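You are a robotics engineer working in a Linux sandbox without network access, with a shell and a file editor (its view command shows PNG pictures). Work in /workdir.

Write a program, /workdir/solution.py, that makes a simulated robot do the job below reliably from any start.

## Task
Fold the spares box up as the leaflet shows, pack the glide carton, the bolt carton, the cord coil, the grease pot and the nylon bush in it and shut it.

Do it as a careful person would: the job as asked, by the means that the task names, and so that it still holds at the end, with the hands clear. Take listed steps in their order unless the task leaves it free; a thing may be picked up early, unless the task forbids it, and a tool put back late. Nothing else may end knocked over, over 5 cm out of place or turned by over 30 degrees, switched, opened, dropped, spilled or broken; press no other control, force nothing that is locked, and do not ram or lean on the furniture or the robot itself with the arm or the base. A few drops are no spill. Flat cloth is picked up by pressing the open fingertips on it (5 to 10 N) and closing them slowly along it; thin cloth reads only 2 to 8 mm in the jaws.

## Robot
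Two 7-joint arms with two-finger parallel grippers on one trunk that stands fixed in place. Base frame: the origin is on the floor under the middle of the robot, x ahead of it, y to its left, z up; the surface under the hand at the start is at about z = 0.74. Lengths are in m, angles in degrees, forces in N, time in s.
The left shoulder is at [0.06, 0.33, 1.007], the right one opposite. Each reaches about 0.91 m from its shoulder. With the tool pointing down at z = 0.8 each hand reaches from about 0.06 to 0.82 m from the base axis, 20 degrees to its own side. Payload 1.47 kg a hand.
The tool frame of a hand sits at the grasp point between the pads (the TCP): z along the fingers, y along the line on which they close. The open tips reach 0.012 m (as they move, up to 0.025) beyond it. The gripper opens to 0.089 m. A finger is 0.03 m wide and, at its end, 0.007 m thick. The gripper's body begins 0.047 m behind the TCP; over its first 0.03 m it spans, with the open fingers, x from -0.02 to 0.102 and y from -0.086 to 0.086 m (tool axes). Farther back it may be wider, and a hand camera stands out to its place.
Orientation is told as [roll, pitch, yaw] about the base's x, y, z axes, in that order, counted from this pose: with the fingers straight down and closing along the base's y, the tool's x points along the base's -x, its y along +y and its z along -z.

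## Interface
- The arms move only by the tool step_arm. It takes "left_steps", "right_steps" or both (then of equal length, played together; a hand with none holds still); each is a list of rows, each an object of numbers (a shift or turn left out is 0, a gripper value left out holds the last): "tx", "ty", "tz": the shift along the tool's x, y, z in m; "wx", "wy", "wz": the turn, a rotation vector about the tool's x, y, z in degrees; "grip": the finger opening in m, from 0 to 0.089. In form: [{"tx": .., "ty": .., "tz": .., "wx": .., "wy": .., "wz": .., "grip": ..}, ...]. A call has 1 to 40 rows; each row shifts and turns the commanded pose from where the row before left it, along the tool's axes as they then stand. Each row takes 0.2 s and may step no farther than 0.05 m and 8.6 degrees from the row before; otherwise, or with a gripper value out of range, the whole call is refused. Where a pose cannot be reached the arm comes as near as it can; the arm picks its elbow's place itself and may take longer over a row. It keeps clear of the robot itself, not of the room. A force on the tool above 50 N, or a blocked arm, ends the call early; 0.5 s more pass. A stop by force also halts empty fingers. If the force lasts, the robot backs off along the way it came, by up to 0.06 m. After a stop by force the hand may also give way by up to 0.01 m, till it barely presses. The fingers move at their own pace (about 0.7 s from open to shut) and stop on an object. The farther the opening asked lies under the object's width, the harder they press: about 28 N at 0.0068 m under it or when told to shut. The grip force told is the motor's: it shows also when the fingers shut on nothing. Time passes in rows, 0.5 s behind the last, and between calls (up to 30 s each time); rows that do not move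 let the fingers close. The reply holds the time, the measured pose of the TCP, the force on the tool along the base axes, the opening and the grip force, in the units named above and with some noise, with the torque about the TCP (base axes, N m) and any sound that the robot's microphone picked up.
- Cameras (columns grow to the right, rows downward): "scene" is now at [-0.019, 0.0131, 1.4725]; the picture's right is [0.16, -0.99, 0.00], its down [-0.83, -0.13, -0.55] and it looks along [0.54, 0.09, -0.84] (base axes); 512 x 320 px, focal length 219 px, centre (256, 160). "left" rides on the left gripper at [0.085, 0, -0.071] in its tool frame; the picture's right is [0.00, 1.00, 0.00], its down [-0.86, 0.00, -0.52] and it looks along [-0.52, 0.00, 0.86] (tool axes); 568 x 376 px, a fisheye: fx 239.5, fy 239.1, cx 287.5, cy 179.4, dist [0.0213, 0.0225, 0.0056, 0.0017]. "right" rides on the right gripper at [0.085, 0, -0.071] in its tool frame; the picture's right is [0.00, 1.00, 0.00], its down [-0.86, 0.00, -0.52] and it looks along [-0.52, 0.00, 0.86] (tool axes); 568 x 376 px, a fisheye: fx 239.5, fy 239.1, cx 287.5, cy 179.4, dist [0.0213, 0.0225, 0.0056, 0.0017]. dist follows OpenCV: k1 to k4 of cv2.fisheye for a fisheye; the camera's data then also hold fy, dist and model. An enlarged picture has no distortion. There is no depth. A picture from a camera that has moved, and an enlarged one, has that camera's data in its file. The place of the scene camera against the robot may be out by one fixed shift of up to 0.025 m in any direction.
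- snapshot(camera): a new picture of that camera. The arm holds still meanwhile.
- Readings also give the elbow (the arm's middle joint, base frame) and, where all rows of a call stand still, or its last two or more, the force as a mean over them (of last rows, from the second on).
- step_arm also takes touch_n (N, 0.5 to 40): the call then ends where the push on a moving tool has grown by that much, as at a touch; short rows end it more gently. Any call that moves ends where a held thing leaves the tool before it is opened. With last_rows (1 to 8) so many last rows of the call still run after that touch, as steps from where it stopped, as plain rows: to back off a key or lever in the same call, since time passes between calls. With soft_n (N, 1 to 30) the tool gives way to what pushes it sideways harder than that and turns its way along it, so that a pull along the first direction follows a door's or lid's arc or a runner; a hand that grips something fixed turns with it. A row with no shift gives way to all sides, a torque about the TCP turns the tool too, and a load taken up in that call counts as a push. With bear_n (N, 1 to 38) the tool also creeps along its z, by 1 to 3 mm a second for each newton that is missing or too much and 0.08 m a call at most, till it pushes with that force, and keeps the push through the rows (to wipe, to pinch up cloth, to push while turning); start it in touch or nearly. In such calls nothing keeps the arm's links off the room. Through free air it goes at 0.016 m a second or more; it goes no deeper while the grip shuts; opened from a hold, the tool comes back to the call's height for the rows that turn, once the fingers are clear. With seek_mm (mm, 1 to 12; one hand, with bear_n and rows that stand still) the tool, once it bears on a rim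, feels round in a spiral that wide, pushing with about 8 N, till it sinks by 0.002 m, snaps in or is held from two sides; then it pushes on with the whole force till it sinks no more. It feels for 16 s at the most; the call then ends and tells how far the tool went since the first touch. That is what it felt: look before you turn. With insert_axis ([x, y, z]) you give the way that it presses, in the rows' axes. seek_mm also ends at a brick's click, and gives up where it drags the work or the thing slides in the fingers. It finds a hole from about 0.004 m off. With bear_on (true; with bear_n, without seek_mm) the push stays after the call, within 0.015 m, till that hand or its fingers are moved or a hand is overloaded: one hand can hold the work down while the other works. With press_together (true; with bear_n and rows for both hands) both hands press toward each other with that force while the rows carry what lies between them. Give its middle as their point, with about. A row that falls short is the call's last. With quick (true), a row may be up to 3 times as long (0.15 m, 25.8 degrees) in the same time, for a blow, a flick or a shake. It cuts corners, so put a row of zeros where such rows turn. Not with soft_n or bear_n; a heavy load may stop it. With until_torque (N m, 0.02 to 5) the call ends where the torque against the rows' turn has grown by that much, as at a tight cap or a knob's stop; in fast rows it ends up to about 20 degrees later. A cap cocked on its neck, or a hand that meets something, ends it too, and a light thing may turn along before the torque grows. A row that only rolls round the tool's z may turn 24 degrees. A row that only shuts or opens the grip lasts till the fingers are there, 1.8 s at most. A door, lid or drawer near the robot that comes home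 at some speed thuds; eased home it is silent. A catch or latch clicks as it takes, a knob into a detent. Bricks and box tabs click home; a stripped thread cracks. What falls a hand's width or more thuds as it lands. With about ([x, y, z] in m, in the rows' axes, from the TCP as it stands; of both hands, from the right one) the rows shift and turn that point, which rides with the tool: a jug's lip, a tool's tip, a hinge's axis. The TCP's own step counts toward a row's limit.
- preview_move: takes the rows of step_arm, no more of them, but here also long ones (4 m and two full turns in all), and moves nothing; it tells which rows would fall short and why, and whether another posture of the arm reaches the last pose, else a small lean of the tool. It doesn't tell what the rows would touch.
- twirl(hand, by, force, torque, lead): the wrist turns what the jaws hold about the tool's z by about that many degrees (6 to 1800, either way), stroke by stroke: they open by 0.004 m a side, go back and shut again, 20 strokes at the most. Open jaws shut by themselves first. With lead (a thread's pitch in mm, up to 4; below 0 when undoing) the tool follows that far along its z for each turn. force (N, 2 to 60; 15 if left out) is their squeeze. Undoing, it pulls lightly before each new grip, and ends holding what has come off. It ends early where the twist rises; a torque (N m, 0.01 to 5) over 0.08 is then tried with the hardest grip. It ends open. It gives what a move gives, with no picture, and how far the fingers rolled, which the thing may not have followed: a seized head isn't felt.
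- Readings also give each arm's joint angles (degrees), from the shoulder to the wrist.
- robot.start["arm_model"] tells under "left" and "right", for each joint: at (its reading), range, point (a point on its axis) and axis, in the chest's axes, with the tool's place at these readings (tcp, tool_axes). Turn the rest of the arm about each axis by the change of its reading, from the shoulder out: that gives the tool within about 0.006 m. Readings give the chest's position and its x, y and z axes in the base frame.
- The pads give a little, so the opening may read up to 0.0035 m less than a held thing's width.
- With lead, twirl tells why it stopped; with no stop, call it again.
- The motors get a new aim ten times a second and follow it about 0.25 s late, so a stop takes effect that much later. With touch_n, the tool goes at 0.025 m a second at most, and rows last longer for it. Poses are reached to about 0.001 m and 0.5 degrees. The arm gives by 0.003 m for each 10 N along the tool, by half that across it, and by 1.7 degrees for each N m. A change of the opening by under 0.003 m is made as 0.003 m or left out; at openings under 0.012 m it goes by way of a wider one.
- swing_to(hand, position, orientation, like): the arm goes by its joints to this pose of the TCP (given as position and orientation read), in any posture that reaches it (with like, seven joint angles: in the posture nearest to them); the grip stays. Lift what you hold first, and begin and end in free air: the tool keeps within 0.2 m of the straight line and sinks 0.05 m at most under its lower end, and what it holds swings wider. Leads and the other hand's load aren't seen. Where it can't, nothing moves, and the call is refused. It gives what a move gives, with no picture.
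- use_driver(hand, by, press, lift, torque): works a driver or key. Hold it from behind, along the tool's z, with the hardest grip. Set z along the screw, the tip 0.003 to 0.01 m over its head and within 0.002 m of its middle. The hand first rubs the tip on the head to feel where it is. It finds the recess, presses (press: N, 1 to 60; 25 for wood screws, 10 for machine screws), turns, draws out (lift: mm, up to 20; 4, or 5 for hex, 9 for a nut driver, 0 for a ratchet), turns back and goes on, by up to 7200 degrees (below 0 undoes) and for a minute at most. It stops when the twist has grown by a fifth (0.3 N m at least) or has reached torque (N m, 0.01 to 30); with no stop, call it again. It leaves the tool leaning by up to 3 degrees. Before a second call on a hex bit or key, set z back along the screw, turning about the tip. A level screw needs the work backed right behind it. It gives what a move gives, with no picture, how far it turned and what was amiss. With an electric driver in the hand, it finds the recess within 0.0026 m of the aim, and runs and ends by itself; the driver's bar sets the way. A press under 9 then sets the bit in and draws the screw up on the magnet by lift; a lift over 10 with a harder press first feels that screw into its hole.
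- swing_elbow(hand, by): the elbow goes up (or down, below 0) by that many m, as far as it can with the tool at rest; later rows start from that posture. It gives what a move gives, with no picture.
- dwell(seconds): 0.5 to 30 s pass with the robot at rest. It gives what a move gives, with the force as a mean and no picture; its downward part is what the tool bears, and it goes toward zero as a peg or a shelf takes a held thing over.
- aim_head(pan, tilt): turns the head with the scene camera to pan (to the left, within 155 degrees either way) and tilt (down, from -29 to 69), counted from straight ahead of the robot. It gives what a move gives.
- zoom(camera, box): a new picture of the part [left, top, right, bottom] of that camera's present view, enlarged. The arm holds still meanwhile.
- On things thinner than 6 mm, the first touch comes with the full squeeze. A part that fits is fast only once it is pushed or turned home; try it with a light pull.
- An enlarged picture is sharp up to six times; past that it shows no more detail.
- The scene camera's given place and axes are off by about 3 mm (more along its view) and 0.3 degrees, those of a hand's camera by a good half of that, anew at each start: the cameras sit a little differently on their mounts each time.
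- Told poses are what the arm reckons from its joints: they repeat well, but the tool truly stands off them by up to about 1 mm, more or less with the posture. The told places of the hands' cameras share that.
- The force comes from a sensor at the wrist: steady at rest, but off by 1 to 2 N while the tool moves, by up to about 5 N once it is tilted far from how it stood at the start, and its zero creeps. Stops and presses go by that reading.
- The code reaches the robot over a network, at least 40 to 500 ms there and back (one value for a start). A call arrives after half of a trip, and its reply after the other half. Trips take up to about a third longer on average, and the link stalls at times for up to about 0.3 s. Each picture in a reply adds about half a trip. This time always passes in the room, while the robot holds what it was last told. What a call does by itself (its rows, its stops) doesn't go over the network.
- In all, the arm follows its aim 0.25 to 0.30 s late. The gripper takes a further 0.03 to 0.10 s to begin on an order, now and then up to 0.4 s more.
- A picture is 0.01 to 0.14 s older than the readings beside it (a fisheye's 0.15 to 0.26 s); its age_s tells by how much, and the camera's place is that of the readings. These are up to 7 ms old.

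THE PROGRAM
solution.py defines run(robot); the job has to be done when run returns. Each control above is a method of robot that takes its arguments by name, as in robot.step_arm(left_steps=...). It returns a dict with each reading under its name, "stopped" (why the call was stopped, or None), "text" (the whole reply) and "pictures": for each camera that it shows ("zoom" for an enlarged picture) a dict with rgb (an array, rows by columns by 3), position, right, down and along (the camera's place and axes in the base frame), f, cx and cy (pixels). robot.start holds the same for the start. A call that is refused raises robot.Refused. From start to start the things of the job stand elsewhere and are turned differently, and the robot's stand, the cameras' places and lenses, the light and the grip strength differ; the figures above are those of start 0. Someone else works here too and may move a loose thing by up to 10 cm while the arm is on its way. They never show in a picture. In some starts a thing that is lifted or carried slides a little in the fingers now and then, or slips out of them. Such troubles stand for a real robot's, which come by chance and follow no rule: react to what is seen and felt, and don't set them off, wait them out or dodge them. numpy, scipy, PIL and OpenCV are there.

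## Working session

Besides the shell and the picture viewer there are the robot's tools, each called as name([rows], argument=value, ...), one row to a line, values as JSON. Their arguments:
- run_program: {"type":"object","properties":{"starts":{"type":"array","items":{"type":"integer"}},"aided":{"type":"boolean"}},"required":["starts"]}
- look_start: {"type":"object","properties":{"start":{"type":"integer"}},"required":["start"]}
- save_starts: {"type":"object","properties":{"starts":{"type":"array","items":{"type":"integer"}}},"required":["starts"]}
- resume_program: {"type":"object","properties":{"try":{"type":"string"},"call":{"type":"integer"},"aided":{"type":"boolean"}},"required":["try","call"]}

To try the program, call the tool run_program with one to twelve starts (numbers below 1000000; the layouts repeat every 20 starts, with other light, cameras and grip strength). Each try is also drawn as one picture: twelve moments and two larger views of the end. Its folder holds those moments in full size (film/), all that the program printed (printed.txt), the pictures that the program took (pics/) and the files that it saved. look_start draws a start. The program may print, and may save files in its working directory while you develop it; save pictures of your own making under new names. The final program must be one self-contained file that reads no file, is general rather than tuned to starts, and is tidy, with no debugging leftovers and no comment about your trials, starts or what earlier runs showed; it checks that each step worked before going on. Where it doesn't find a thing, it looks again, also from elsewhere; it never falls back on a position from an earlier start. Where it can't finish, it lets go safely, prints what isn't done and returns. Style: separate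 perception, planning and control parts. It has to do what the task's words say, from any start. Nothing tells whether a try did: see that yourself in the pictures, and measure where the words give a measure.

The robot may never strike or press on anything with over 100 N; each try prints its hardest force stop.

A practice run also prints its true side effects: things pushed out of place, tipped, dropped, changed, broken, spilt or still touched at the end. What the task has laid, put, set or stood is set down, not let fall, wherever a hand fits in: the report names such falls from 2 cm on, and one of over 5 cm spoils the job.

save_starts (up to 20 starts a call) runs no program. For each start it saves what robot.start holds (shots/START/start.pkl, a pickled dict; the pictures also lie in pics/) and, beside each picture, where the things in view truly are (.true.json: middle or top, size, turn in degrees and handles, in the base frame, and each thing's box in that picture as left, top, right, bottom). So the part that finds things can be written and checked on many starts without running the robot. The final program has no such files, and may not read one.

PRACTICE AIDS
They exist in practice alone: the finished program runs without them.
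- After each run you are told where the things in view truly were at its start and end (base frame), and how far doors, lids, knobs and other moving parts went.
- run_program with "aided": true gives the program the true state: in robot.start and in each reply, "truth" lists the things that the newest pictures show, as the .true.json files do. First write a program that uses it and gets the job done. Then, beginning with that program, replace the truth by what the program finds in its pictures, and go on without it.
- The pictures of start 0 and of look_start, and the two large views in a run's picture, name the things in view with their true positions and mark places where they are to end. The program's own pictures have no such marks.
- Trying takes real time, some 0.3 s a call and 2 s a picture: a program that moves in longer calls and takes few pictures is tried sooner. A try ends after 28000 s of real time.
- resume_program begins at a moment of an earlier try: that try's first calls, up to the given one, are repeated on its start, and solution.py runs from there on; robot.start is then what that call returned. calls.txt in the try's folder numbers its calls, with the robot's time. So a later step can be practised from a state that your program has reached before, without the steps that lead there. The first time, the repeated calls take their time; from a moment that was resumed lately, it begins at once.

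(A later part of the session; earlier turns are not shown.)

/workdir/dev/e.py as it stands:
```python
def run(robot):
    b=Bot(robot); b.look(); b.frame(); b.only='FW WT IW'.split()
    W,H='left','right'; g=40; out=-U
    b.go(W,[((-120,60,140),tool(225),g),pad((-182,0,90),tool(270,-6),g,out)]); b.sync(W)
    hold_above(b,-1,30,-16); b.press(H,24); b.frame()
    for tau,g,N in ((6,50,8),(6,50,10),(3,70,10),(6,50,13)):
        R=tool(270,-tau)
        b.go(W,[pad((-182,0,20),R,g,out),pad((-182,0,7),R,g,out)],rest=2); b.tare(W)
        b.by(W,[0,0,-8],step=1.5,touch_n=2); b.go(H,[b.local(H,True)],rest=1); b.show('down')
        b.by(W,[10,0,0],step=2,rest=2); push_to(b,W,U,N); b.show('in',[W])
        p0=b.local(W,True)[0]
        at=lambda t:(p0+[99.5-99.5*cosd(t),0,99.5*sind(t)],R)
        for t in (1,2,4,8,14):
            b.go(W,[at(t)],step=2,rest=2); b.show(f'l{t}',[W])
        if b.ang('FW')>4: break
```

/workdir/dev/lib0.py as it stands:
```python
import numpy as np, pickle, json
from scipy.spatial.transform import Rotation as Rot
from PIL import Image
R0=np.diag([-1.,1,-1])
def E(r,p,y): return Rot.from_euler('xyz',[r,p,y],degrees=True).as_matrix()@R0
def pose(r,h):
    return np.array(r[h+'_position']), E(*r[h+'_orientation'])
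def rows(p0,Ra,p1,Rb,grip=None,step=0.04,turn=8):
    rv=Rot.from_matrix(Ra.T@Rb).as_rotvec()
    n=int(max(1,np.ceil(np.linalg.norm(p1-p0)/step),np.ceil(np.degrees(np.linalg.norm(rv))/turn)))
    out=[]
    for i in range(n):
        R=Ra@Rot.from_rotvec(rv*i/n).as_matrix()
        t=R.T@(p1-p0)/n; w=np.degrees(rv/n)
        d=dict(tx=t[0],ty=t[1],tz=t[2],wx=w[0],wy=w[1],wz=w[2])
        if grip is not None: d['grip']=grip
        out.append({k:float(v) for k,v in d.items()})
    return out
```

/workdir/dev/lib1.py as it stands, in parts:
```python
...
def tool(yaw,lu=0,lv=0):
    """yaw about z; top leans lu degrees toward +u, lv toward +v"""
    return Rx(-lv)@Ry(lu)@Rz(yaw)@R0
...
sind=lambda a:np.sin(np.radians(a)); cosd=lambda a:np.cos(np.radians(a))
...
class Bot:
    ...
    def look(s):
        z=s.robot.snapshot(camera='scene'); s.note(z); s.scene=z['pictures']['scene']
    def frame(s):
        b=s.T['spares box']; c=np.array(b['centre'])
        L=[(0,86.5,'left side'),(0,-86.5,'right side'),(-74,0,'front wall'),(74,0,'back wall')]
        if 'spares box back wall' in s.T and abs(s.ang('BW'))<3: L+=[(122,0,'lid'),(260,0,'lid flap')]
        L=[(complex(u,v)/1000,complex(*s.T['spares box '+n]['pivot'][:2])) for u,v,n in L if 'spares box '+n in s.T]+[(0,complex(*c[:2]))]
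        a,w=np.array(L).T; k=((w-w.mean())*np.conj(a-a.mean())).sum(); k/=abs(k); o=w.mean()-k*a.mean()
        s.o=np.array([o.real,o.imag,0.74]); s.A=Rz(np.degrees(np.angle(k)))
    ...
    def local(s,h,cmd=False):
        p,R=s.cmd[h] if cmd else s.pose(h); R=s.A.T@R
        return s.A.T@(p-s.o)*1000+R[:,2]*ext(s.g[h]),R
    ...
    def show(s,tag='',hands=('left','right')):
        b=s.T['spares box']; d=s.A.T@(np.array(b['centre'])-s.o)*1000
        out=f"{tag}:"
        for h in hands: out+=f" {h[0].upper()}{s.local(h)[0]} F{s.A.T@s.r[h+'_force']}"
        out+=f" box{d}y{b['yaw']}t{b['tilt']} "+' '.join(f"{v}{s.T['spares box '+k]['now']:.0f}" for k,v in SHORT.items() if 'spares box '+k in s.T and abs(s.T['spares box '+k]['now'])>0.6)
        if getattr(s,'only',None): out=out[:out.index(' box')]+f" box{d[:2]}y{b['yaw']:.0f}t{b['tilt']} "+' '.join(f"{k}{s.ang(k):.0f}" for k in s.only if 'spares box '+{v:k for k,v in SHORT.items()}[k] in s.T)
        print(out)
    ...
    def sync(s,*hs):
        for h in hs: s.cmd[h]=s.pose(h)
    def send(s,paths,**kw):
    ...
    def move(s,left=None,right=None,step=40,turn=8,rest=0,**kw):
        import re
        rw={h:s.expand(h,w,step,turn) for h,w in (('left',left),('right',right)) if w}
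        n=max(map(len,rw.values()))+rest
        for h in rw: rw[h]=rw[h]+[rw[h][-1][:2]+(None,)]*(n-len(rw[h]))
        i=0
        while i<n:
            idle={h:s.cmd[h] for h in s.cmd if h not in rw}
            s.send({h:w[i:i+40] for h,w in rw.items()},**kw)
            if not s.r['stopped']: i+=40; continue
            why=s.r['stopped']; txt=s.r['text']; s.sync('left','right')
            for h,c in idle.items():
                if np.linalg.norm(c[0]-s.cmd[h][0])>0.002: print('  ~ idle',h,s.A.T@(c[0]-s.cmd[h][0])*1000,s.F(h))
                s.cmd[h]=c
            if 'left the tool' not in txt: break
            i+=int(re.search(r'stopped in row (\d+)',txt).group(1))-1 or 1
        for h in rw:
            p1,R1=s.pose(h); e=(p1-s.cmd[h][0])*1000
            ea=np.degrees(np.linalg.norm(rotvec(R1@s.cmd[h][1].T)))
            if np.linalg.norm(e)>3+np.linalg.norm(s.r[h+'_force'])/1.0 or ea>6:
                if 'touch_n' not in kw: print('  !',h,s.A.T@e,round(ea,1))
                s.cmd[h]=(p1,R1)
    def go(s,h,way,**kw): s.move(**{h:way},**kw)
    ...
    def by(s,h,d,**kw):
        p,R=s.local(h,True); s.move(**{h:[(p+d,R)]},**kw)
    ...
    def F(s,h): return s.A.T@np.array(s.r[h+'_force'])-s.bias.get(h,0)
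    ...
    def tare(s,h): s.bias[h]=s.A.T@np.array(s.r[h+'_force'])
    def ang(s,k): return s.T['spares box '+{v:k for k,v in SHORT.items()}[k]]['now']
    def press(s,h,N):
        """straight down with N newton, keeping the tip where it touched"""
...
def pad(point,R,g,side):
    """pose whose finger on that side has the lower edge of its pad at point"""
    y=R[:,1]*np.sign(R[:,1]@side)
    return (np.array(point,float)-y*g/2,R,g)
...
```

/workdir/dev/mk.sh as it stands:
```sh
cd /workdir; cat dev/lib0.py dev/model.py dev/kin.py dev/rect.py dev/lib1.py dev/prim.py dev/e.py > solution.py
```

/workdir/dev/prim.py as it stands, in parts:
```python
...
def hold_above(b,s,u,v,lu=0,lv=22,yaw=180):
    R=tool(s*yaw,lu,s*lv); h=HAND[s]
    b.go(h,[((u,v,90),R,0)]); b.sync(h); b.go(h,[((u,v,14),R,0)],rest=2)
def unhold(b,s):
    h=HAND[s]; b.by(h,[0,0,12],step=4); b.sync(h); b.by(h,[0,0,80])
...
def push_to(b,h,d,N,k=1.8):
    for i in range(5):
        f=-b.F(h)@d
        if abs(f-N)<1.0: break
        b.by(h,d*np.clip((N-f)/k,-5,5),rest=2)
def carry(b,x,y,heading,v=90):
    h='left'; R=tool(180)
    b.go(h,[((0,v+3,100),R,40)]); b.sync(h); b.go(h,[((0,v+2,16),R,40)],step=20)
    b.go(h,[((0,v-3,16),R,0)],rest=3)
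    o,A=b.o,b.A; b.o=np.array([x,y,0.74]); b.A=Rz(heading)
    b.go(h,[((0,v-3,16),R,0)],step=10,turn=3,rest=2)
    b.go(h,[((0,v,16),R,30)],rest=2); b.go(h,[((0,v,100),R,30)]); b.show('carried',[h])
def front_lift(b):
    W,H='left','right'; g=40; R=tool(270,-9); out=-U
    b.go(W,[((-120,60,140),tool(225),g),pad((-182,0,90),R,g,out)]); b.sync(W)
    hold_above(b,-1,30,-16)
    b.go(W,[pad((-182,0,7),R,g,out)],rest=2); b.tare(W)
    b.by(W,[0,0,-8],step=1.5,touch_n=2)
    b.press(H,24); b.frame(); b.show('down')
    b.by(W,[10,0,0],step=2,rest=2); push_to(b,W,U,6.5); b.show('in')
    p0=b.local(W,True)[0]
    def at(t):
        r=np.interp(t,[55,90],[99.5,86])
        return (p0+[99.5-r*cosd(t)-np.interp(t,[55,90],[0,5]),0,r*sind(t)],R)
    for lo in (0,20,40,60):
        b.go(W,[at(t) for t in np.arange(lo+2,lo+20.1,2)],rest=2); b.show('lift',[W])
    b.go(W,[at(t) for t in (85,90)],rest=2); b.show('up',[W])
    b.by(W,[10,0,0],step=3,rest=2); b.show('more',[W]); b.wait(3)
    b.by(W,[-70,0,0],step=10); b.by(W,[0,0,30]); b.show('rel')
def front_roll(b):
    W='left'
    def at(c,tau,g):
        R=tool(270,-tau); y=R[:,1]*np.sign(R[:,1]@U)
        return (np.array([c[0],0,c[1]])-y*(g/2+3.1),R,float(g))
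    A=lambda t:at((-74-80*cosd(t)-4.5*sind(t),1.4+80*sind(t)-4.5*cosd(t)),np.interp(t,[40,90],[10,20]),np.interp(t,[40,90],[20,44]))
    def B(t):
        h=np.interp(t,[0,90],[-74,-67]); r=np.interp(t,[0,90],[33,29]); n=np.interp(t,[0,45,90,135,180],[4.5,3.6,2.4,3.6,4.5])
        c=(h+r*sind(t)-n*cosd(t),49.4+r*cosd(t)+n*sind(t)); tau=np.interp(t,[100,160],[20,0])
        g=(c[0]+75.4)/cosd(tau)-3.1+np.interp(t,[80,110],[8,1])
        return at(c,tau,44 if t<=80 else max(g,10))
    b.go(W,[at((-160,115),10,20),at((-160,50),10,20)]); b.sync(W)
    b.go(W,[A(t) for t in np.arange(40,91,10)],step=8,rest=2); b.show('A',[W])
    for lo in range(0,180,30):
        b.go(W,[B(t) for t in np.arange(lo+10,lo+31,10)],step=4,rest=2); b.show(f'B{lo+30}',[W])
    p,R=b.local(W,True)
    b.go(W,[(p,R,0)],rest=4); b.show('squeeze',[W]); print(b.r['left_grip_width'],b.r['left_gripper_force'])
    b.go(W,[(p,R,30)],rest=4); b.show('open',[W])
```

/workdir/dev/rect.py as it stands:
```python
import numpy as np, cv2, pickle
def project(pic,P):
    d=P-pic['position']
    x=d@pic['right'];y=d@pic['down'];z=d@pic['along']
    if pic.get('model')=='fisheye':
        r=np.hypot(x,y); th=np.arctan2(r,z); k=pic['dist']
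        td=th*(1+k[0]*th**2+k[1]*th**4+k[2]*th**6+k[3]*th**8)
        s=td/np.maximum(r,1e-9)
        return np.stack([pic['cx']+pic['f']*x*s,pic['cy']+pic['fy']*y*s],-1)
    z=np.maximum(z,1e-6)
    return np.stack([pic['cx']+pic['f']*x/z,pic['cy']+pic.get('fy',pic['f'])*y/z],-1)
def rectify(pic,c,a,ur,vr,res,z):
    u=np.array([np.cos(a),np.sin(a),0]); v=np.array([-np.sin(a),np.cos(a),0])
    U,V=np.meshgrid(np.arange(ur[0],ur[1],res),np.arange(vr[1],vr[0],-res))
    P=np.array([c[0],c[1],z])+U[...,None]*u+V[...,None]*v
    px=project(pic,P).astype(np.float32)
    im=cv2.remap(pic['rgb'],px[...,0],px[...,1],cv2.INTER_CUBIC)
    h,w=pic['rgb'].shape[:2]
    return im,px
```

resume_program(try="019_start12", call=97, aided=true)

```text
start 12: the program ran to its end; ended at 406 s after 69 calls; force stops 0; side effects: spares box is still touched; picture: runs/020_start12/film.png
truly, at the start (base frame, m): spares box middle [0.454, 0.195, 0.741], turned -91.0 degrees; glide carton middle [0.504, -0.051, 0.759], turned -92.0 degrees; spares box inside top [0.455, 0.195, 0.743], turned -91.0 degrees; bolt carton middle [0.501, -0.144, 0.759], turned -92.0 degrees; cord coil middle [0.588, -0.099, 0.758], turned -92.0 degrees; grease pot middle [0.419, -0.048, 0.759], turned -92.0 degrees; nylon bush middle [0.416, -0.138, 0.759], turned -92.0 degrees; spares board middle [0.503, -0.096, 0.744], turned -92.0 degrees; spares box front wall middle [0.355, 0.197, 0.741], turned to -0.0 degrees (shut 90.0, open 0.0); spares box wall top middle [0.328, 0.197, 0.741], turned to -0.0 degrees (shut 90.0, open 0.0); spares box right side middle [0.452, 0.085, 0.741], turned to 0.0 degrees (shut 90.0, open 0.0); spares box left side middle [0.455, 0.306, 0.741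], turned to 0.0 degrees (shut 90.0, open 0.0); spares box inner wall middle [0.301, 0.197, 0.741], turned to -0.0 degrees (shut 90.0, open 0.0); spares box right front ear middle [0.352, 0.086, 0.741], turned to -0.0 degrees (shut 90.0, open 0.0); spares box back wall middle [0.552, 0.194, 0.741], turned to -0.0 degrees (shut 90.0, open 0.0); spares box left front ear middle [0.355, 0.307, 0.741], turned to -0.0 degrees (shut 90.0, open 0.0)
truly, at the end (base frame, m): spares box middle [0.53, 0.187, 0.741], turned -90.0 degrees; glide carton middle [0.504, -0.051, 0.759], turned -92.0 degrees; spares box inside top [0.532, 0.187, 0.743], turned -90.0 degrees; bolt carton middle [0.501, -0.144, 0.759], turned -92.0 degrees; cord coil middle [0.588, -0.099, 0.758], turned -92.0 degrees; grease pot middle [0.419, -0.048, 0.759], turned -92.0 degrees; nylon bush middle [0.416, -0.138, 0.759], turned -92.0 degrees; spares box inner wall middle [0.378, 0.187, 0.743], turned to 0.6 degrees (shut 90.0, open 0.0); spares box wall top middle [0.405, 0.187, 0.742], turned to 0.5 degrees (shut 90.0, open 0.0); spares box right side middle [0.531, 0.095, 0.765], turned to 78.1 degrees (shut 90.0, open 0.0); spares box front wall middle [0.432, 0.187, 0.742], turned to 0.5 degrees (shut 90.0, open 0.0); spares box right front ear middle [0.462, 0.124, 0.771], turned to 93.5 degrees (shut 90.0, open 0.0); spares box right back ear middle [0.599, 0.122, 0.77], turned to 95.5 degrees (shut 90.0, open 0.0); spares box left front ear middle [0.461, 0.249, 0.771], turned to 93.5 degrees (shut 90.0, open 0.0); spares box back wall middle [0.629, 0.187, 0.741], turned to 0.0 degrees (shut 90.0, open 0.0); spares box left back ear middle [0.598, 0.251, 0.77], turned to 95.8 degrees (shut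 90.0, open 0.0)
truly, parts that move: spares box front wall turns from 90 (shut) to 0 (open) degrees: -0 at the start, -0 to 5.1 on the way, 0.5 at the end; spares box wall top turns from 90 (shut) to 0 (open) degrees: -0 at the start, -0 to 2.7 on the way, 0.5 at the end; spares box right side turns from 90 (shut) to 0 (open) degrees: 0 at the start, 0 to 78.4 on the way, 78.1 at the end; spares box left side turns from 90 (shut) to 0 (open) degrees: 0 at the start, 0 to 89.8 on the way, 79.3 at the end; spares box inner wall turns from 90 (shut) to 0 (open) degrees: -0 at the start, -0 to 2.3 on the way, 0.6 at the end; spares box right front ear turns from 90 (shut) to 0 (open) degrees: -0 at the start, -0 to 93.7 on the way, 93.5 at the end; spares box back wall turns from 90 (shut) to 0 (open) degrees: -0 at the start, -0 to 0.1 on the way, 0 at the end; spares box left front ear turns from 90 (shut) to 0 (open) degrees: -0 at the start, -0 to 93.7 on the way, 93.5 at the end
  ~ idle right [ -4.3  -4.5 -20.3] [-0.9 -0.9  2.9]
  ! right [ 4.3  4.6 20.3] 1.4
down: L[-157.2   -0.3    3.7] F[ 0.  -0.2 -0.1] R[ 29.7 -15.1   4.4] F[-0.4 -0.3  2.8] box[0.  0.2]y-90t0 FW0 WT-0 IW-0
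in: L[-141.1   -0.3    3.4] F[-5.5  0.3  4.1] box[8.  0.2]y-90t0 FW-0 WT0 IW-0
l1: L[-139.4   -0.6    4.5] F[-2.9  0.2 -0.2] box[10.   0.2]y-90t0 FW0 WT0 IW0
l2: L[-139.2   -0.     6.5] F[-2.9 -0.1 -0.4] box[11.   0.2]y-90t0 FW1 WT0 IW0
l4: L[-138.4   -0.3   10.3] F[-1.1 -0.5 -0.3] box[11.   0.2]y-90t0 FW3 WT1 IW1
l8: L[-137.6   -0.5   17.2] F[-1.4 -0.4 -0.5] box[11.   0.2]y-90t0 FW5 WT3 IW2
l14: L[-135.2   -0.3   27.4] F[ 0.  -0.2 -0.4] box[11.   0.2]y-90t0 FW0 WT1 IW1
down: L[-156.6    0.1    4. ] F[ 0.1 -0.4  0. ] R[ 29.3 -15.5   4.6] F[-0.1  0.1  1.5] box[11.   0.2]y-90t0 FW0 WT1 IW1
in: L[-121.1    0.2    3.8] F[-0.2 -0.5  0. ] box[29.   0.2]y-90t0 FW0 WT1 IW1
l1: L[-121.1   -0.     5.3] F[-0.1 -0.6 -0.2] box[29.   0.2]y-90t0 FW1 WT1 IW1
l2: L[-121.2    0.3    7.2] F[ 0.2 -0.4 -0.3] box[29.   0.2]y-90t0 FW1 WT1 IW1
l4: L[-120.9    0.4   10.9] F[ 0.2 -0.4 -0.2] box[29.   0.2]y-90t0 FW1 WT1 IW1
l8: L[-119.7   -0.3   17.5] F[ 0.3 -0.6 -0.7] box[29.   0.2]y-90t0 FW1 WT1 IW1
l14: L[-117.8    0.4   27.6] F[-0.1 -0.4 -0.2] box[29.   0.2]y-90t0 FW1 WT1 IW1
down: L[-146.8    0.7    2.7] F[ 0.  -0.2 -0.4] R[ 29.6 -15.3   4.7] F[0.6 0.6 0.7] box[29.   0.2]y-90t0 FW0 WT1 IW1
in: L[-111.7   -0.3    2.6] F[-1.3 -0.3  2.1] box[29.   0.2]y-90t0 FW0 WT1 IW1
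l1: L[-111.3   -0.1    3.9] F[-0.2 -0.6 -0.4] box[29.   0.2]y-90t0 FW0 WT1 IW1
l2: L[-111.3   -0.1    6. ] F[ 0.3 -0.7 -0.4] box[29.   0.2]y-90t0 FW0 WT1 IW1
l4: L[-111.1   -0.1    9.2] F[-0.1 -0.6 -0.4] box[29.   0.2]y-90t0 FW0 WT1 IW1
l8: L[-110.5   -0.1   16.5] F[ 0.  -0.3 -0.5] box[29.   0.2]y-90t0 FW0 WT1 IW1
l14: L[-108.3   -0.4   26.2] F[ 0.2 -0.2 -0.1] box[29.   0.2]y-90t0 FW0 WT1 IW1
down: L[-157.    -1.2    3.6] F[ 0.3 -0.7  0.1] R[ 29.5 -15.3   4.7] F[0.1 0.4 0.7] box[29.   0.2]y-90t0 FW0 WT1 IW1
in: L[-121.1   -0.9    3.8] F[-0.3 -0.6 -0.2] box[29.   0.2]y-90t0 FW0 WT1 IW1
l1: L[-121.3   -0.7    5. ] F[-0.2 -0.4 -0.2] box[29.   0.2]y-90t0 FW0 WT1 IW1
l2: L[-121.    -0.7    7.1] F[-0.1 -0.4 -0.2] box[29.   0.2]y-90t0 FW0 WT1 IW1
l4: L[-121.    -0.7   10.1] F[ 0.  -0.5 -0.5] box[29.   0.2]y-90t0 FW0 WT0 IW1
l8: L[-119.9   -0.4   17.6] F[ 0.  -0.7 -0.3] box[29.   0.2]y-90t0 FW0 WT0 IW1
l14: L[-117.7   -0.5   27.6] F[ 0.5 -0.4 -0.2] box[29.   0.2]y-90t0 FW0 WT0 IW1
```

```bash
cd /workdir; python3 - <<'E'
s=open('dev/lib1.py').read()
s=s.replace("""                if np.linalg.norm(c[0]-s.cmd[h][0])>0.002: print('  ~ idle',h,s.A.T@(c[0]-s.cmd[h][0])*1000,s.F(h))
                s.cmd[h]=c
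""","""                if np.linalg.norm(c[0]-s.cmd[h][0])>0.003:
                    p=s.cmd[h][0]; s.send({h:[(p+(c[0]-p)*min(1,k/4),c[1],None) for k in range(1,7)]})
""")
open('dev/lib1.py','w').write(s)
s=open('dev/e.py').read()
s=s.replace("b.go(H,[b.local(H,True)],rest=1); ","").replace("(1,2,4,8,14)","(2,5,10,16)").replace("if b.ang('FW')>4: break","if b.ang('FW')>4 or N==10: break")
open('dev/e.py','w').write(s)
E
sh dev/mk.sh
```

```text
(no output)
```

resume_program(try="019_start12", call=97, aided=true)

```text
start 12: the program ran to its end; ended at 330 s after 22 calls; force stops 0; side effects: spares box is still touched; spares box inner is still touched; picture: runs/021_start12/film.png
truly, at the start (base frame, m): spares box middle [0.454, 0.195, 0.741], turned -91.0 degrees; glide carton middle [0.504, -0.051, 0.759], turned -92.0 degrees; spares box inside top [0.455, 0.195, 0.743], turned -91.0 degrees; bolt carton middle [0.501, -0.144, 0.759], turned -92.0 degrees; cord coil middle [0.588, -0.099, 0.758], turned -92.0 degrees; grease pot middle [0.419, -0.048, 0.759], turned -92.0 degrees; nylon bush middle [0.416, -0.138, 0.759], turned -92.0 degrees; spares board middle [0.503, -0.096, 0.744], turned -92.0 degrees; spares box front wall middle [0.355, 0.197, 0.741], turned to -0.0 degrees (shut 90.0, open 0.0); spares box wall top middle [0.328, 0.197, 0.741], turned to -0.0 degrees (shut 90.0, open 0.0); spares box right side middle [0.452, 0.085, 0.741], turned to 0.0 degrees (shut 90.0, open 0.0); spares box left side middle [0.455, 0.306, 0.741], turned to 0.0 degrees (shut 90.0, open 0.0); spares box inner wall middle [0.301, 0.197, 0.741], turned to -0.0 degrees (shut 90.0, open 0.0); spares box right front ear middle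 [0.352, 0.086, 0.741], turned to -0.0 degrees (shut 90.0, open 0.0); spares box back wall middle [0.552, 0.194, 0.741], turned to -0.0 degrees (shut 90.0, open 0.0); spares box left front ear middle [0.355, 0.307, 0.741], turned to -0.0 degrees (shut 90.0, open 0.0)
truly, at the end (base frame, m): spares box middle [0.502, 0.187, 0.741], turned -90.0 degrees; glide carton middle [0.504, -0.051, 0.759], turned -92.0 degrees; spares box inside top [0.504, 0.187, 0.743], turned -90.0 degrees; bolt carton middle [0.501, -0.144, 0.759], turned -92.0 degrees; cord coil middle [0.588, -0.099, 0.758], turned -92.0 degrees; grease pot middle [0.419, -0.048, 0.759], turned -92.0 degrees; nylon bush middle [0.416, -0.138, 0.759], turned -92.0 degrees; spares box inner wall middle [0.352, 0.187, 0.759], turned to 5.9 degrees (shut 90.0, open 0.0); spares box wall top middle [0.377, 0.187, 0.75], turned to 6.6 degrees (shut 90.0, open 0.0); spares box right back ear middle [0.57, 0.123, 0.77], turned to 95.6 degrees (shut 90.0, open 0.0); spares box front wall middle [0.404, 0.187, 0.745], turned to 8.6 degrees (shut 90.0, open 0.0); spares box right side middle [0.502, 0.096, 0.765], turned to 78.2 degrees (shut 90.0, open 0.0); spares box back wall middle [0.6, 0.188, 0.741], turned to 0.1 degrees (shut 90.0, open 0.0); spares box left back ear middle [0.57, 0.252, 0.77], turned to 96.0 degrees (shut 90.0, open 0.0); spares box left front ear middle [0.433, 0.25, 0.77], turned to 93.7 degrees (shut 90.0, open 0.0); spares box right front ear middle [0.433, 0.124, 0.771], turned to 93.7 degrees (shut 90.0, open 0.0)
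truly, parts that move: spares box front wall turns from 90 (shut) to 0 (open) degrees: -0 at the start, -0 to 8.6 on the way, 8.6 at the end; spares box wall top turns from 90 (shut) to 0 (open) degrees: -0 at the start, -0 to 6.6 on the way, 6.6 at the end; spares box right side turns from 90 (shut) to 0 (open) degrees: 0 at the start, 0 to 78.2 on the way, 78.2 at the end; spares box left side turns from 90 (shut) to 0 (open) degrees: 0 at the start, 0 to 79.4 on the way, 79.4 at the end; spares box inner wall turns from 90 (shut) to 0 (open) degrees: -0 at the start, -0 to 5.9 on the way, 5.9 at the end; spares box right front ear turns from 90 (shut) to 0 (open) degrees: -0 at the start, -0 to 93.7 on the way, 93.7 at the end; spares box back wall turns from 90 (shut) to 0 (open) degrees: -0 at the start, -0 to 0.1 on the way, 0.1 at the end; spares box left front ear turns from 90 (shut) to 0 (open) degrees: -0 at the start, -0 to 93.7 on the way, 93.7 at the end
down: L[-157.4   -0.4    4. ] F[ 0.2 -0.2 -0.2] R[ 30.  -15.    3.1] F[-3.5 -5.3 26.5] box[0.  0.2]y-90t0 FW0 WT-0 IW-0
in: L[-148.7    0.2    3.4] F[-7.3  0.5  4.9] box[0.  0.2]y-90t0 FW-0 WT-0 IW-0
l2: L[-148.9    0.6    5.7] F[-5.9 -0.4 -0.5] box[0.  0.2]y-90t0 FW1 WT0 IW0
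l5: L[-148.2    0.8   10.9] F[-6.1 -0.8 -0.4] box[1.  0.2]y-90t0 FW2 WT2 IW2
l10: L[-146.8    0.9   18.9] F[-5.4  1.7 -0.4] box[1.  0.2]y-90t0 FW5 WT4 IW4
l16: L[-144.1    0.7   28.8] F[-5.   1.5  0.1] box[1.  0.2]y-90t0 FW9 WT7 IW6
```

```bash
cd /workdir; python3 - <<'E'
s=open('dev/prim.py').read()
s=s.replace("g=40; R=tool(270,-9)","g=50; R=tool(270,-6)").replace("push_to(b,W,U,6.5)","push_to(b,W,U,8.5)")
open('dev/prim.py','w').write(s)
E
cat > dev/e.py <<'E'
def run(robot):
    b=Bot(robot); b.look(); b.frame(); b.only='LS RS LFE RFE FW WT IW'.split()
    front_lift(b)
    if b.ang('FW')>20: front_roll(b)
E
sh dev/mk.sh
```

```text
(no output)
```

resume_program(try="019_start12", call=97, aided=true)

```text
start 12: the program ran to its end; ended at 343 s after 26 calls; force stops 0; side effects: spares box is still touched; picture: runs/022_start12/film.png
truly, at the start (base frame, m): spares box middle [0.454, 0.195, 0.741], turned -91.0 degrees; glide carton middle [0.504, -0.051, 0.759], turned -92.0 degrees; spares box inside top [0.455, 0.195, 0.743], turned -91.0 degrees; bolt carton middle [0.501, -0.144, 0.759], turned -92.0 degrees; cord coil middle [0.588, -0.099, 0.758], turned -92.0 degrees; grease pot middle [0.419, -0.048, 0.759], turned -92.0 degrees; nylon bush middle [0.416, -0.138, 0.759], turned -92.0 degrees; spares board middle [0.503, -0.096, 0.744], turned -92.0 degrees; spares box front wall middle [0.355, 0.197, 0.741], turned to -0.0 degrees (shut 90.0, open 0.0); spares box wall top middle [0.328, 0.197, 0.741], turned to -0.0 degrees (shut 90.0, open 0.0); spares box right side middle [0.452, 0.085, 0.741], turned to 0.0 degrees (shut 90.0, open 0.0); spares box left side middle [0.455, 0.306, 0.741], turned to 0.0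 degrees (shut 90.0, open 0.0); spares box inner wall middle [0.301, 0.197, 0.741], turned to -0.0 degrees (shut 90.0, open 0.0); spares box right front ear middle [0.352, 0.086, 0.741], turned to -0.0 degrees (shut 90.0, open 0.0); spares box back wall middle [0.552, 0.194, 0.741], turned to -0.0 degrees (shut 90.0, open 0.0); spares box left front ear middle [0.355, 0.307, 0.741], turned to -0.0 degrees (shut 90.0, open 0.0)
truly, at the end (base frame, m): spares box middle [0.501, 0.187, 0.741], turned -90.0 degrees; glide carton middle [0.504, -0.051, 0.759], turned -92.0 degrees; spares box inside top [0.503, 0.187, 0.743], turned -90.0 degrees; bolt carton middle [0.501, -0.144, 0.759], turned -92.0 degrees; cord coil middle [0.588, -0.099, 0.758], turned -92.0 degrees; grease pot middle [0.419, -0.048, 0.759], turned -92.0 degrees; nylon bush middle [0.416, -0.138, 0.759], turned -92.0 degrees; spares box right back ear middle [0.569, 0.122, 0.77], turned to 95.6 degrees (shut 90.0, open 0.0); spares box right side middle [0.501, 0.096, 0.765], turned to 78.2 degrees (shut 90.0, open 0.0); spares box back wall middle [0.6, 0.187, 0.741], turned to 0.1 degrees (shut 90.0, open 0.0); spares box left back ear middle [0.569, 0.252, 0.77], turned to 96.0 degrees (shut 90.0, open 0.0); spares box right front ear middle [0.433, 0.124, 0.771], turned to 93.7 degrees (shut 90.0, open 0.0); spares box left side middle [0.501, 0.278, 0.765], turned to 79.3 degrees (shut 90.0, open 0.0); spares box left front ear middle [0.433, 0.249, 0.771], turned to 93.7 degrees (shut 90.0, open 0.0); spares box front wall middle [0.403, 0.187, 0.742], turned to 0.6 degrees (shut 90.0, open 0.0); spares box wall top middle [0.376, 0.187, 0.742], turned to -0.6 degrees (shut 90.0, open 0.0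)
truly, parts that move: spares box front wall turns from 90 (shut) to 0 (open) degrees: -0 at the start, -0 to 11 on the way, 0.6 at the end; spares box wall top turns from 90 (shut) to 0 (open) degrees: -0 at the start, -0.6 to 8.9 on the way, -0.6 at the end; spares box right side turns from 90 (shut) to 0 (open) degrees: 0 at the start, 0 to 78.2 on the way, 78.2 at the end; spares box left side turns from 90 (shut) to 0 (open) degrees: 0 at the start, 0 to 79.4 on the way, 79.3 at the end; spares box inner wall turns from 90 (shut) to 0 (open) degrees: -0 at the start, -0.5 to 8 on the way, -0.5 at the end; spares box right front ear turns from 90 (shut) to 0 (open) degrees: -0 at the start, -0 to 93.7 on the way, 93.7 at the end; spares box back wall turns from 90 (shut) to 0 (open) degrees: -0 at the start, -0 to 0.1 on the way, 0.1 at the end; spares box left front ear turns from 90 (shut) to 0 (open) degrees: -0 at the start, -0 to 93.7 on the way, 93.7 at the end
down: L[-157.4   -1.7    4.2] F[-0.1 -0.3 -0.3] R[ 29.8 -15.9   3.4] F[-1.8 -2.  22.8] box[0.6 0.4]y-90t0 LS79 RS78 LFE94 RFE94 FW0 WT-0 IW-0
in: L[-148.5   -1.6    3.4] F[-8.5 -0.3  4.6] R[ 30.  -15.9   3.5] F[-1.2 -1.2 22.4] box[0.6 0.4]y-90t0 LS79 RS78 LFE94 RFE94 FW-0 WT-0 IW-0
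lift: L[-141.6   -1.    36.2] F[-5.4 -1.   0.3] box[0.6 0.4]y-90t0 LS79 RS78 LFE94 RFE94 FW11 WT9 IW8
lift: L[-121.4   -1.7   68.2] F[-0.2 -0.3 -0.3] box[0.6 0.4]y-90t0 LS79 RS78 LFE94 RFE94 FW1 WT-1 IW-0
lift: L[-94.9  -1.8  88.7] F[ 0.1 -0.4 -0.1] box[0.6 0.4]y-90t0 LS79 RS78 LFE94 RFE94 FW1 WT-1 IW-0
lift: L[-64.1  -1.1  92.8] F[-0.1 -0.5 -0.4] box[0.6 0.4]y-90t0 LS79 RS78 LFE94 RFE94 FW1 WT-1 IW-0
up: L[-49.6  -1.7  90.3] F[-0.1 -0.1 -0.3] box[0.6 0.4]y-90t0 LS79 RS78 LFE94 RFE94 FW1 WT-1 IW-0
more: L[-40.1  -1.3  89.8] F[-0.3 -0.4 -0.2] box[0.6 0.4]y-90t0 LS79 RS78 LFE94 RFE94 FW1 WT-1 IW-0
rel: L[-110.4   -1.4  120. ] F[ 0.1 -0.5 -0.1] R[ 30.7 -15.8   3.4] F[-0.3 -0.6 21.8] box[0.6 0.4]y-90t0 LS79 RS78 LFE94 RFE94 FW1 WT-1 IW-0
```

```bash
cd /workdir; cat > dev/e.py <<'E'
def run(robot):
    b=Bot(robot); b.look(); b.frame(); b.only='FW WT IW'.split()
    W,H='left','right'; g=50; out=-U
    b.go(W,[((-120,60,140),tool(225),g),pad((-182,0,90),tool(270,-6),g,out)]); b.sync(W)
    hold_above(b,-1,30,-16); b.press(H,26); b.frame()
    R=tool(270,-6)
    b.go(W,[pad((-182,0,20),R,g,out),pad((-182,0,7),R,g,out)],rest=2); b.tare(W)
    b.by(W,[0,0,-8],step=1.5,touch_n=2)
    b.by(W,[10,0,0],step=2,rest=2); push_to(b,W,U,11); b.show('in',[W])
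    p0=b.local(W,True)[0]
    r=lambda t:99.5-0.18*t
    at=lambda t:(p0+[99.5-r(t)*cosd(t),0,r(t)*sind(t)],R)
    for lo in range(0,48,8):
        b.go(W,[at(t) for t in np.arange(lo+2,lo+9,2)]); b.show(f'l{lo+8}',[W])
    b.by(W,[-45,0,0],step=8); b.show('rel',[W])
E
sh dev/mk.sh
```

```text
(no output)
```

resume_program(try="019_start12", call=97, aided=true)

```text
start 12: the program ran to its end; ended at 335 s after 26 calls; force stops 0; side effects: spares box is still touched; picture: runs/023_start12/film.png
truly, at the start (base frame, m): spares box middle [0.454, 0.195, 0.741], turned -91.0 degrees; glide carton middle [0.504, -0.051, 0.759], turned -92.0 degrees; spares box inside top [0.455, 0.195, 0.743], turned -91.0 degrees; bolt carton middle [0.501, -0.144, 0.759], turned -92.0 degrees; cord coil middle [0.588, -0.099, 0.758], turned -92.0 degrees; grease pot middle [0.419, -0.048, 0.759], turned -92.0 degrees; nylon bush middle [0.416, -0.138, 0.759], turned -92.0 degrees; spares board middle [0.503, -0.096, 0.744], turned -92.0 degrees; spares box front wall middle [0.355, 0.197, 0.741], turned to -0.0 degrees (shut 90.0, open 0.0); spares box wall top middle [0.328, 0.197, 0.741], turned to -0.0 degrees (shut 90.0, open 0.0); spares box right side middle [0.452, 0.085, 0.741], turned to 0.0 degrees (shut 90.0, open 0.0); spares box left side middle [0.455, 0.306, 0.741], turned to 0.0 degrees (shut 90.0, open 0.0); spares box inner wall middle [0.301, 0.197, 0.741], turned to -0.0 degrees (shut 90.0, open 0.0); spares box right front ear middle [0.352, 0.086, 0.741], turned to -0.0 degrees (shut 90.0, open 0.0); spares box back wall middle [0.552, 0.194, 0.741], turned to -0.0 degrees (shut 90.0, open 0.0); spares box left front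 ear middle [0.355, 0.307, 0.741], turned to -0.0 degrees (shut 90.0, open 0.0)
truly, at the end (base frame, m): spares box middle [0.503, 0.187, 0.741], turned -90.0 degrees; glide carton middle [0.504, -0.051, 0.759], turned -92.0 degrees; spares box inside top [0.505, 0.187, 0.743], turned -90.0 degrees; bolt carton middle [0.501, -0.144, 0.759], turned -92.0 degrees; cord coil middle [0.588, -0.099, 0.758], turned -92.0 degrees; grease pot middle [0.419, -0.048, 0.759], turned -92.0 degrees; nylon bush middle [0.416, -0.138, 0.759], turned -92.0 degrees; spares box right back ear middle [0.571, 0.122, 0.77], turned to 95.6 degrees (shut 90.0, open 0.0); spares box right side middle [0.503, 0.096, 0.765], turned to 78.2 degrees (shut 90.0, open 0.0); spares box back wall middle [0.601, 0.187, 0.741], turned to 0.1 degrees (shut 90.0, open 0.0); spares box inner wall middle [0.35, 0.188, 0.745], turned to -1.6 degrees (shut 90.0, open 0.0); spares box wall top middle [0.377, 0.188, 0.742], turned to 7.8 degrees (shut 90.0, open 0.0); spares box left back ear middle [0.571, 0.252, 0.77], turned to 96.0 degrees (shut 90.0, open 0.0); spares box right front ear middle [0.434, 0.125, 0.771], turned to 93.7 degrees (shut 90.0, open 0.0); spares box front wall middle [0.405, 0.188, 0.742], turned to 0.1 degrees (shut 90.0, open 0.0); spares box left side middle [0.503, 0.278, 0.765], turned to 79.3 degrees (shut 90.0, open 0.0)
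truly, parts that move: spares box front wall turns from 90 (shut) to 0 (open) degrees: -0 at the start, -0 to 9.9 on the way, 0.1 at the end; spares box wall top turns from 90 (shut) to 0 (open) degrees: -0 at the start, -0 to 28.1 on the way, 7.8 at the end; spares box right side turns from 90 (shut) to 0 (open) degrees: 0 at the start, 0 to 78.2 on the way, 78.2 at the end; spares box left side turns from 90 (shut) to 0 (open) degrees: 0 at the start, 0 to 79.4 on the way, 79.3 at the end; spares box inner wall turns from 90 (shut) to 0 (open) degrees: -0 at the start, -1.6 to 14.6 on the way, -1.6 at the end; spares box right front ear turns from 90 (shut) to 0 (open) degrees: -0 at the start, -0 to 93.7 on the way, 93.7 at the end; spares box back wall turns from 90 (shut) to 0 (open) degrees: -0 at the start, -0 to 0.1 on the way, 0.1 at the end; spares box left front ear turns from 90 (shut) to 0 (open) degrees: -0 at the start, -0 to 93.7 on the way, 93.7 at the end
in: L[-148.1    0.1    3.2] F[-10.8  -0.6   7. ] box[0.  0.2]y-90t0 FW-0 WT-0 IW-0
l8: L[-146.7    1.    14.7] F[-9.8 -0.4  0.2] box[1.  0.2]y-90t0 FW2 WT4 IW4
l16: L[-142.5    1.1   28.4] F[-10.5  -0.5   2. ] box[2.  0.2]y-90t0 FW6 WT10 IW9
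l24: L[-136.5    1.2   40.2] F[-9.8 -0.3  3. ] box[2.  0.2]y-90t0 FW8 WT14 IW14
l32: L[-126.9    0.9   52.4] F[-6.6  2.   2.3] box[2.  0.2]y-90t0 FW10 WT28 IW15
l40: L[-114.2    0.4   63.1] F[ 0.3  0.  -0.2] box[2.  0.2]y-90t0 FW0 WT8 IW-2
l48: L[-104.6   -0.5   70.8] F[-0.1 -0.6 -0.2] box[2.  0.2]y-90t0 FW0 WT8 IW-2
rel: L[-150.1    0.3   71.2] F[-0.2 -0.1 -0.2] box[2.  0.2]y-90t0 FW0 WT8 IW-2
```

```bash
cd /workdir
python3 - <<'E'
s=open('dev/prim.py').read()
a=s.index('def front_lift'); e=s.index('def front_roll')
s=s[:a]+'''def wall_start(b,e,N=11,top=36):
    """side-edge lift of front (e=-1) or back wall"""
    W,H='left','right'; g=70; R=tool(180,0,5); out=V; r=33; v=88 if e<0 else 86.5
    b.go(W,[pad((e*(74+r),v+8,110),R,g,out)]); b.sync(W)
    hold_above(b,-1,e*35,-20)
    b.go(W,[pad((e*(74+r),v+8,7),R,g,out)],rest=2); b.tare(W)
    b.by(W,[0,0,-10],step=1.5,touch_n=2)
    b.press(H,28); b.frame(); b.show('down')
    b.by(W,[0,-12,0],step=2,rest=2); push_to(b,W,-V,N); b.show('in')
    p,R=b.local(W,True); p0=p+R[:,1]*np.sign(R[:,1]@V)*g/2
    at=lambda t:pad(p0+[-e*r*(1-cosd(t)),0,r*sind(t)],tool(180,-e*0.45*t,5+t/7),g,out)
    for lo in range(0,top,12):
        b.go(W,[at(t) for t in np.arange(lo+2,lo+13,2)]); b.show('lift',[W])
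    b.by(W,[0,14,0],step=3); b.sync(W); b.by(W,[0,0,90]); b.show('rel')
'''+s[e:]
s=s.replace("""    A=lambda t:at((-74-80*cosd(t)-4.5*sind(t),1.4+80*sind(t)-4.5*cosd(t)),np.interp(t,[40,90],[10,20]),np.interp(t,[40,90],[20,44]))
""","""    def A(t,back=0):
        tau=np.interp(t,[30,80],[12,20]); k=np.interp(t,[60,90],[7,0])+back
        return at((-74-99.5*cosd(t)+19*sind(tau)-k*cosd(tau)-np.interp(t,[60,90],[0,12]),max(4,1.4+99.5*sind(t)-19*cosd(tau)-k*sind(tau))),tau,np.interp(t,[40,90],[20,44]))
""")
s=s.replace("""    b.go(W,[at((-160,115),10,20),at((-160,50),10,20)]); b.sync(W)
    b.go(W,[A(t) for t in np.arange(40,91,10)],step=8,rest=2); b.show('A',[W])
""","""    p,R,g=A(12,14)
    b.go(W,[((-150,60,120),tool(225),g),(p+[0,0,80],R,g)]); b.sync(W); b.go(W,[(p,R,g)],step=20)
    for lo in (12,36,60):
        b.go(W,[A(t) for t in np.arange(lo,lo+25+(6 if lo==60 else 0),3)],step=6,rest=2); b.show('A',[W])
""")
open('dev/prim.py','w').write(s)
E
cat > dev/e.py <<'E'
def run(robot):
    b=Bot(robot); b.look(); b.frame(); b.only='LS RS LFE RFE FW WT IW'.split()
    wall_start(b,-1)
    if b.ang('FW')>6:
        unhold(b,-1); hold_above(b,-1,30,-16); b.press('right',22); b.frame()
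        front_roll(b)
E
sh dev/mk.sh
```

```text
(no output)
```

resume_program(try="019_start12", call=97, aided=true)

```text
start 12: the program ran to its end; ended at 327 s after 22 calls; force stops 0; side effects: spares box is still touched; picture: runs/024_start12/film.png
truly, at the start (base frame, m): spares box middle [0.454, 0.195, 0.741], turned -91.0 degrees; glide carton middle [0.504, -0.051, 0.759], turned -92.0 degrees; spares box inside top [0.455, 0.195, 0.743], turned -91.0 degrees; bolt carton middle [0.501, -0.144, 0.759], turned -92.0 degrees; cord coil middle [0.588, -0.099, 0.758], turned -92.0 degrees; grease pot middle [0.419, -0.048, 0.759], turned -92.0 degrees; nylon bush middle [0.416, -0.138, 0.759], turned -92.0 degrees; spares board middle [0.503, -0.096, 0.744], turned -92.0 degrees; spares box front wall middle [0.355, 0.197, 0.741], turned to -0.0 degrees (shut 90.0, open 0.0); spares box wall top middle [0.328, 0.197, 0.741], turned to -0.0 degrees (shut 90.0, open 0.0); spares box right side middle [0.452, 0.085, 0.741], turned to 0.0 degrees (shut 90.0, open 0.0); spares box left side middle [0.455, 0.306, 0.741], turned to 0.0 degrees (shut 90.0, open 0.0); spares box inner wall middle [0.301, 0.197, 0.741], turned to -0.0 degrees (shut 90.0, open 0.0); spares box right front ear middle [0.352, 0.086, 0.741], turned to -0.0 degrees (shut 90.0, open 0.0); spares box back wall middle [0.552, 0.194, 0.741], turned to -0.0 degrees (shut 90.0, open 0.0); spares box left front ear middle [0.355, 0.307, 0.741], turned to -0.0 degrees (shut 90.0, open 0.0)
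truly, at the end (base frame, m): spares box middle [0.5, 0.187, 0.741], turned -89.0 degrees; glide carton middle [0.504, -0.051, 0.759], turned -92.0 degrees; spares box inside top [0.502, 0.187, 0.743], turned -89.0 degrees; bolt carton middle [0.501, -0.144, 0.759], turned -92.0 degrees; cord coil middle [0.588, -0.099, 0.758], turned -92.0 degrees; grease pot middle [0.419, -0.048, 0.759], turned -92.0 degrees; nylon bush middle [0.416, -0.138, 0.759], turned -92.0 degrees; spares box right front ear middle [0.432, 0.123, 0.771], turned to 93.7 degrees (shut 90.0, open 0.0); spares box right side middle [0.501, 0.095, 0.765], turned to 78.2 degrees (shut 90.0, open 0.0); spares box front wall middle [0.402, 0.186, 0.741], turned to 0.0 degrees (shut 90.0, open 0.0); spares box wall top middle [0.375, 0.185, 0.742], turned to -0.0 degrees (shut 90.0, open 0.0); spares box left front ear middle [0.431, 0.248, 0.77], turned to 93.7 degrees (shut 90.0, open 0.0); spares box right back ear middle [0.569, 0.122, 0.77], turned to 95.7 degrees (shut 90.0, open 0.0); spares box inner wall middle [0.348, 0.185, 0.742], turned to -0.0 degrees (shut 90.0, open 0.0); spares box left side middle [0.5, 0.278, 0.765], turned to 79.3 degrees (shut 90.0, open 0.0); spares box back wall middle [0.599, 0.188, 0.741], turned to 0.0 degrees (shut 90.0, open 0.0)
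truly, parts that move: spares box front wall turns from 90 (shut) to 0 (open) degrees: -0 at the start, -0 to 0.1 on the way, 0 at the end; spares box wall top turns from 90 (shut) to 0 (open) degrees: -0 at the start, -0 to -0 on the way, -0 at the end; spares box right side turns from 90 (shut) to 0 (open) degrees: 0 at the start, 0 to 78.2 on the way, 78.2 at the end; spares box left side turns from 90 (shut) to 0 (open) degrees: 0 at the start, 0 to 79.4 on the way, 79.3 at the end; spares box inner wall turns from 90 (shut) to 0 (open) degrees: -0 at the start, -0 to -0 on the way, -0 at the end; spares box right front ear turns from 90 (shut) to 0 (open) degrees: -0 at the start, -0 to 93.7 on the way, 93.7 at the end; spares box back wall turns from 90 (shut) to 0 (open) degrees: -0 at the start, -0 to -0 on the way, 0 at the end; spares box left front ear turns from 90 (shut) to 0 (open) degrees: -0 at the start, -0 to 93.7 on the way, 93.7 at the end
down: L[-108.4   58.8    4.6] F[-0.  -0.3 -0.6] R[-35.6 -19.7   3.1] F[-1.7 -1.8 25.1] box[0.4 0.2]y-90t0 LS79 RS78 LFE94 RFE94 FW0 WT-0 IW-0
in: L[-108.9   50.6    3.6] F[-0.3 10.3 -0.3] R[-35.5 -20.    3.1] F[-1.8 -2.6 25.5] box[0.4 0.2]y-90t0 LS79 RS78 LFE94 RFE94 FW0 WT-0 IW-0
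lift: L[-108.2   46.1   12.2] F[ 0.2 -0.1 -0.3] box[-0.6  0.2]y-89t0 LS79 RS78 LFE94 RFE94 FW0 WT-0 IW-0
lift: L[-105.5   46.5   19.9] F[-0.8 -0.5  0. ] box[-0.6  0.2]y-89t0 LS79 RS78 LFE94 RFE94 FW0 WT-0 IW-0
lift: L[-101.9   46.7   27.3] F[ 0.1 -0.4 -0.3] box[-0.6  0.2]y-89t0 LS79 RS78 LFE94 RFE94 FW0 WT-0 IW-0
rel: L[-102.7   60.4  117.5] F[-0.  -0.6 -0.4] R[-35.4 -20.2   3.2] F[-1.9 -3.  26. ] box[-0.6  0.2]y-89t0 LS79 RS78 LFE94 RFE94 FW0 WT-0 IW-0
```

```bash
cd /workdir; cat > dev/e.py <<'E'
def run(robot):
    b=Bot(robot); b.look(); b.frame(); b.only='FW WT IW'.split()
    e=-1; N=12
    W,H='left','right'; g=70; R=tool(180,0,4); out=V; r=36; v=88
    b.go(W,[pad((e*(74+r),v+8,110),R,g,out)]); b.sync(W)
    hold_above(b,-1,e*35,-20)
    b.press(H,30); b.frame()
    for k in (1.0,0.0):
        b.go(W,[pad((e*(74+r),v+8,20),R,g,out),pad((e*(74+r),v+8,7),R,g,out)],rest=2); b.tare(W)
        b.by(W,[0,0,-10],step=1.5,touch_n=2)
        b.by(W,[0,-12,-0.7],step=2,rest=2); push_to(b,W,-V,N); b.show('in',[W])
        p,R1=b.local(W,True); p0=p+R1[:,1]*np.sign(R1[:,1]@V)*g/2
        at=lambda t:pad(p0+[-e*r*(1-cosd(t)),0,r*sind(t)],tool(180,-e*k*min(t,18),4),g,out)
        for t in (3,6,9,12,16,20,25,30):
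            b.go(W,[at(t)],step=1,rest=1); b.show(f'l{t}',[W])
            if abs(b.F(W)[1])<2: break
        b.by(W,[0,14,0],step=3); b.sync(W); b.show('rel',[W])
        if b.ang('FW')>5: break
E
sh dev/mk.sh
```

```text
(no output)
```

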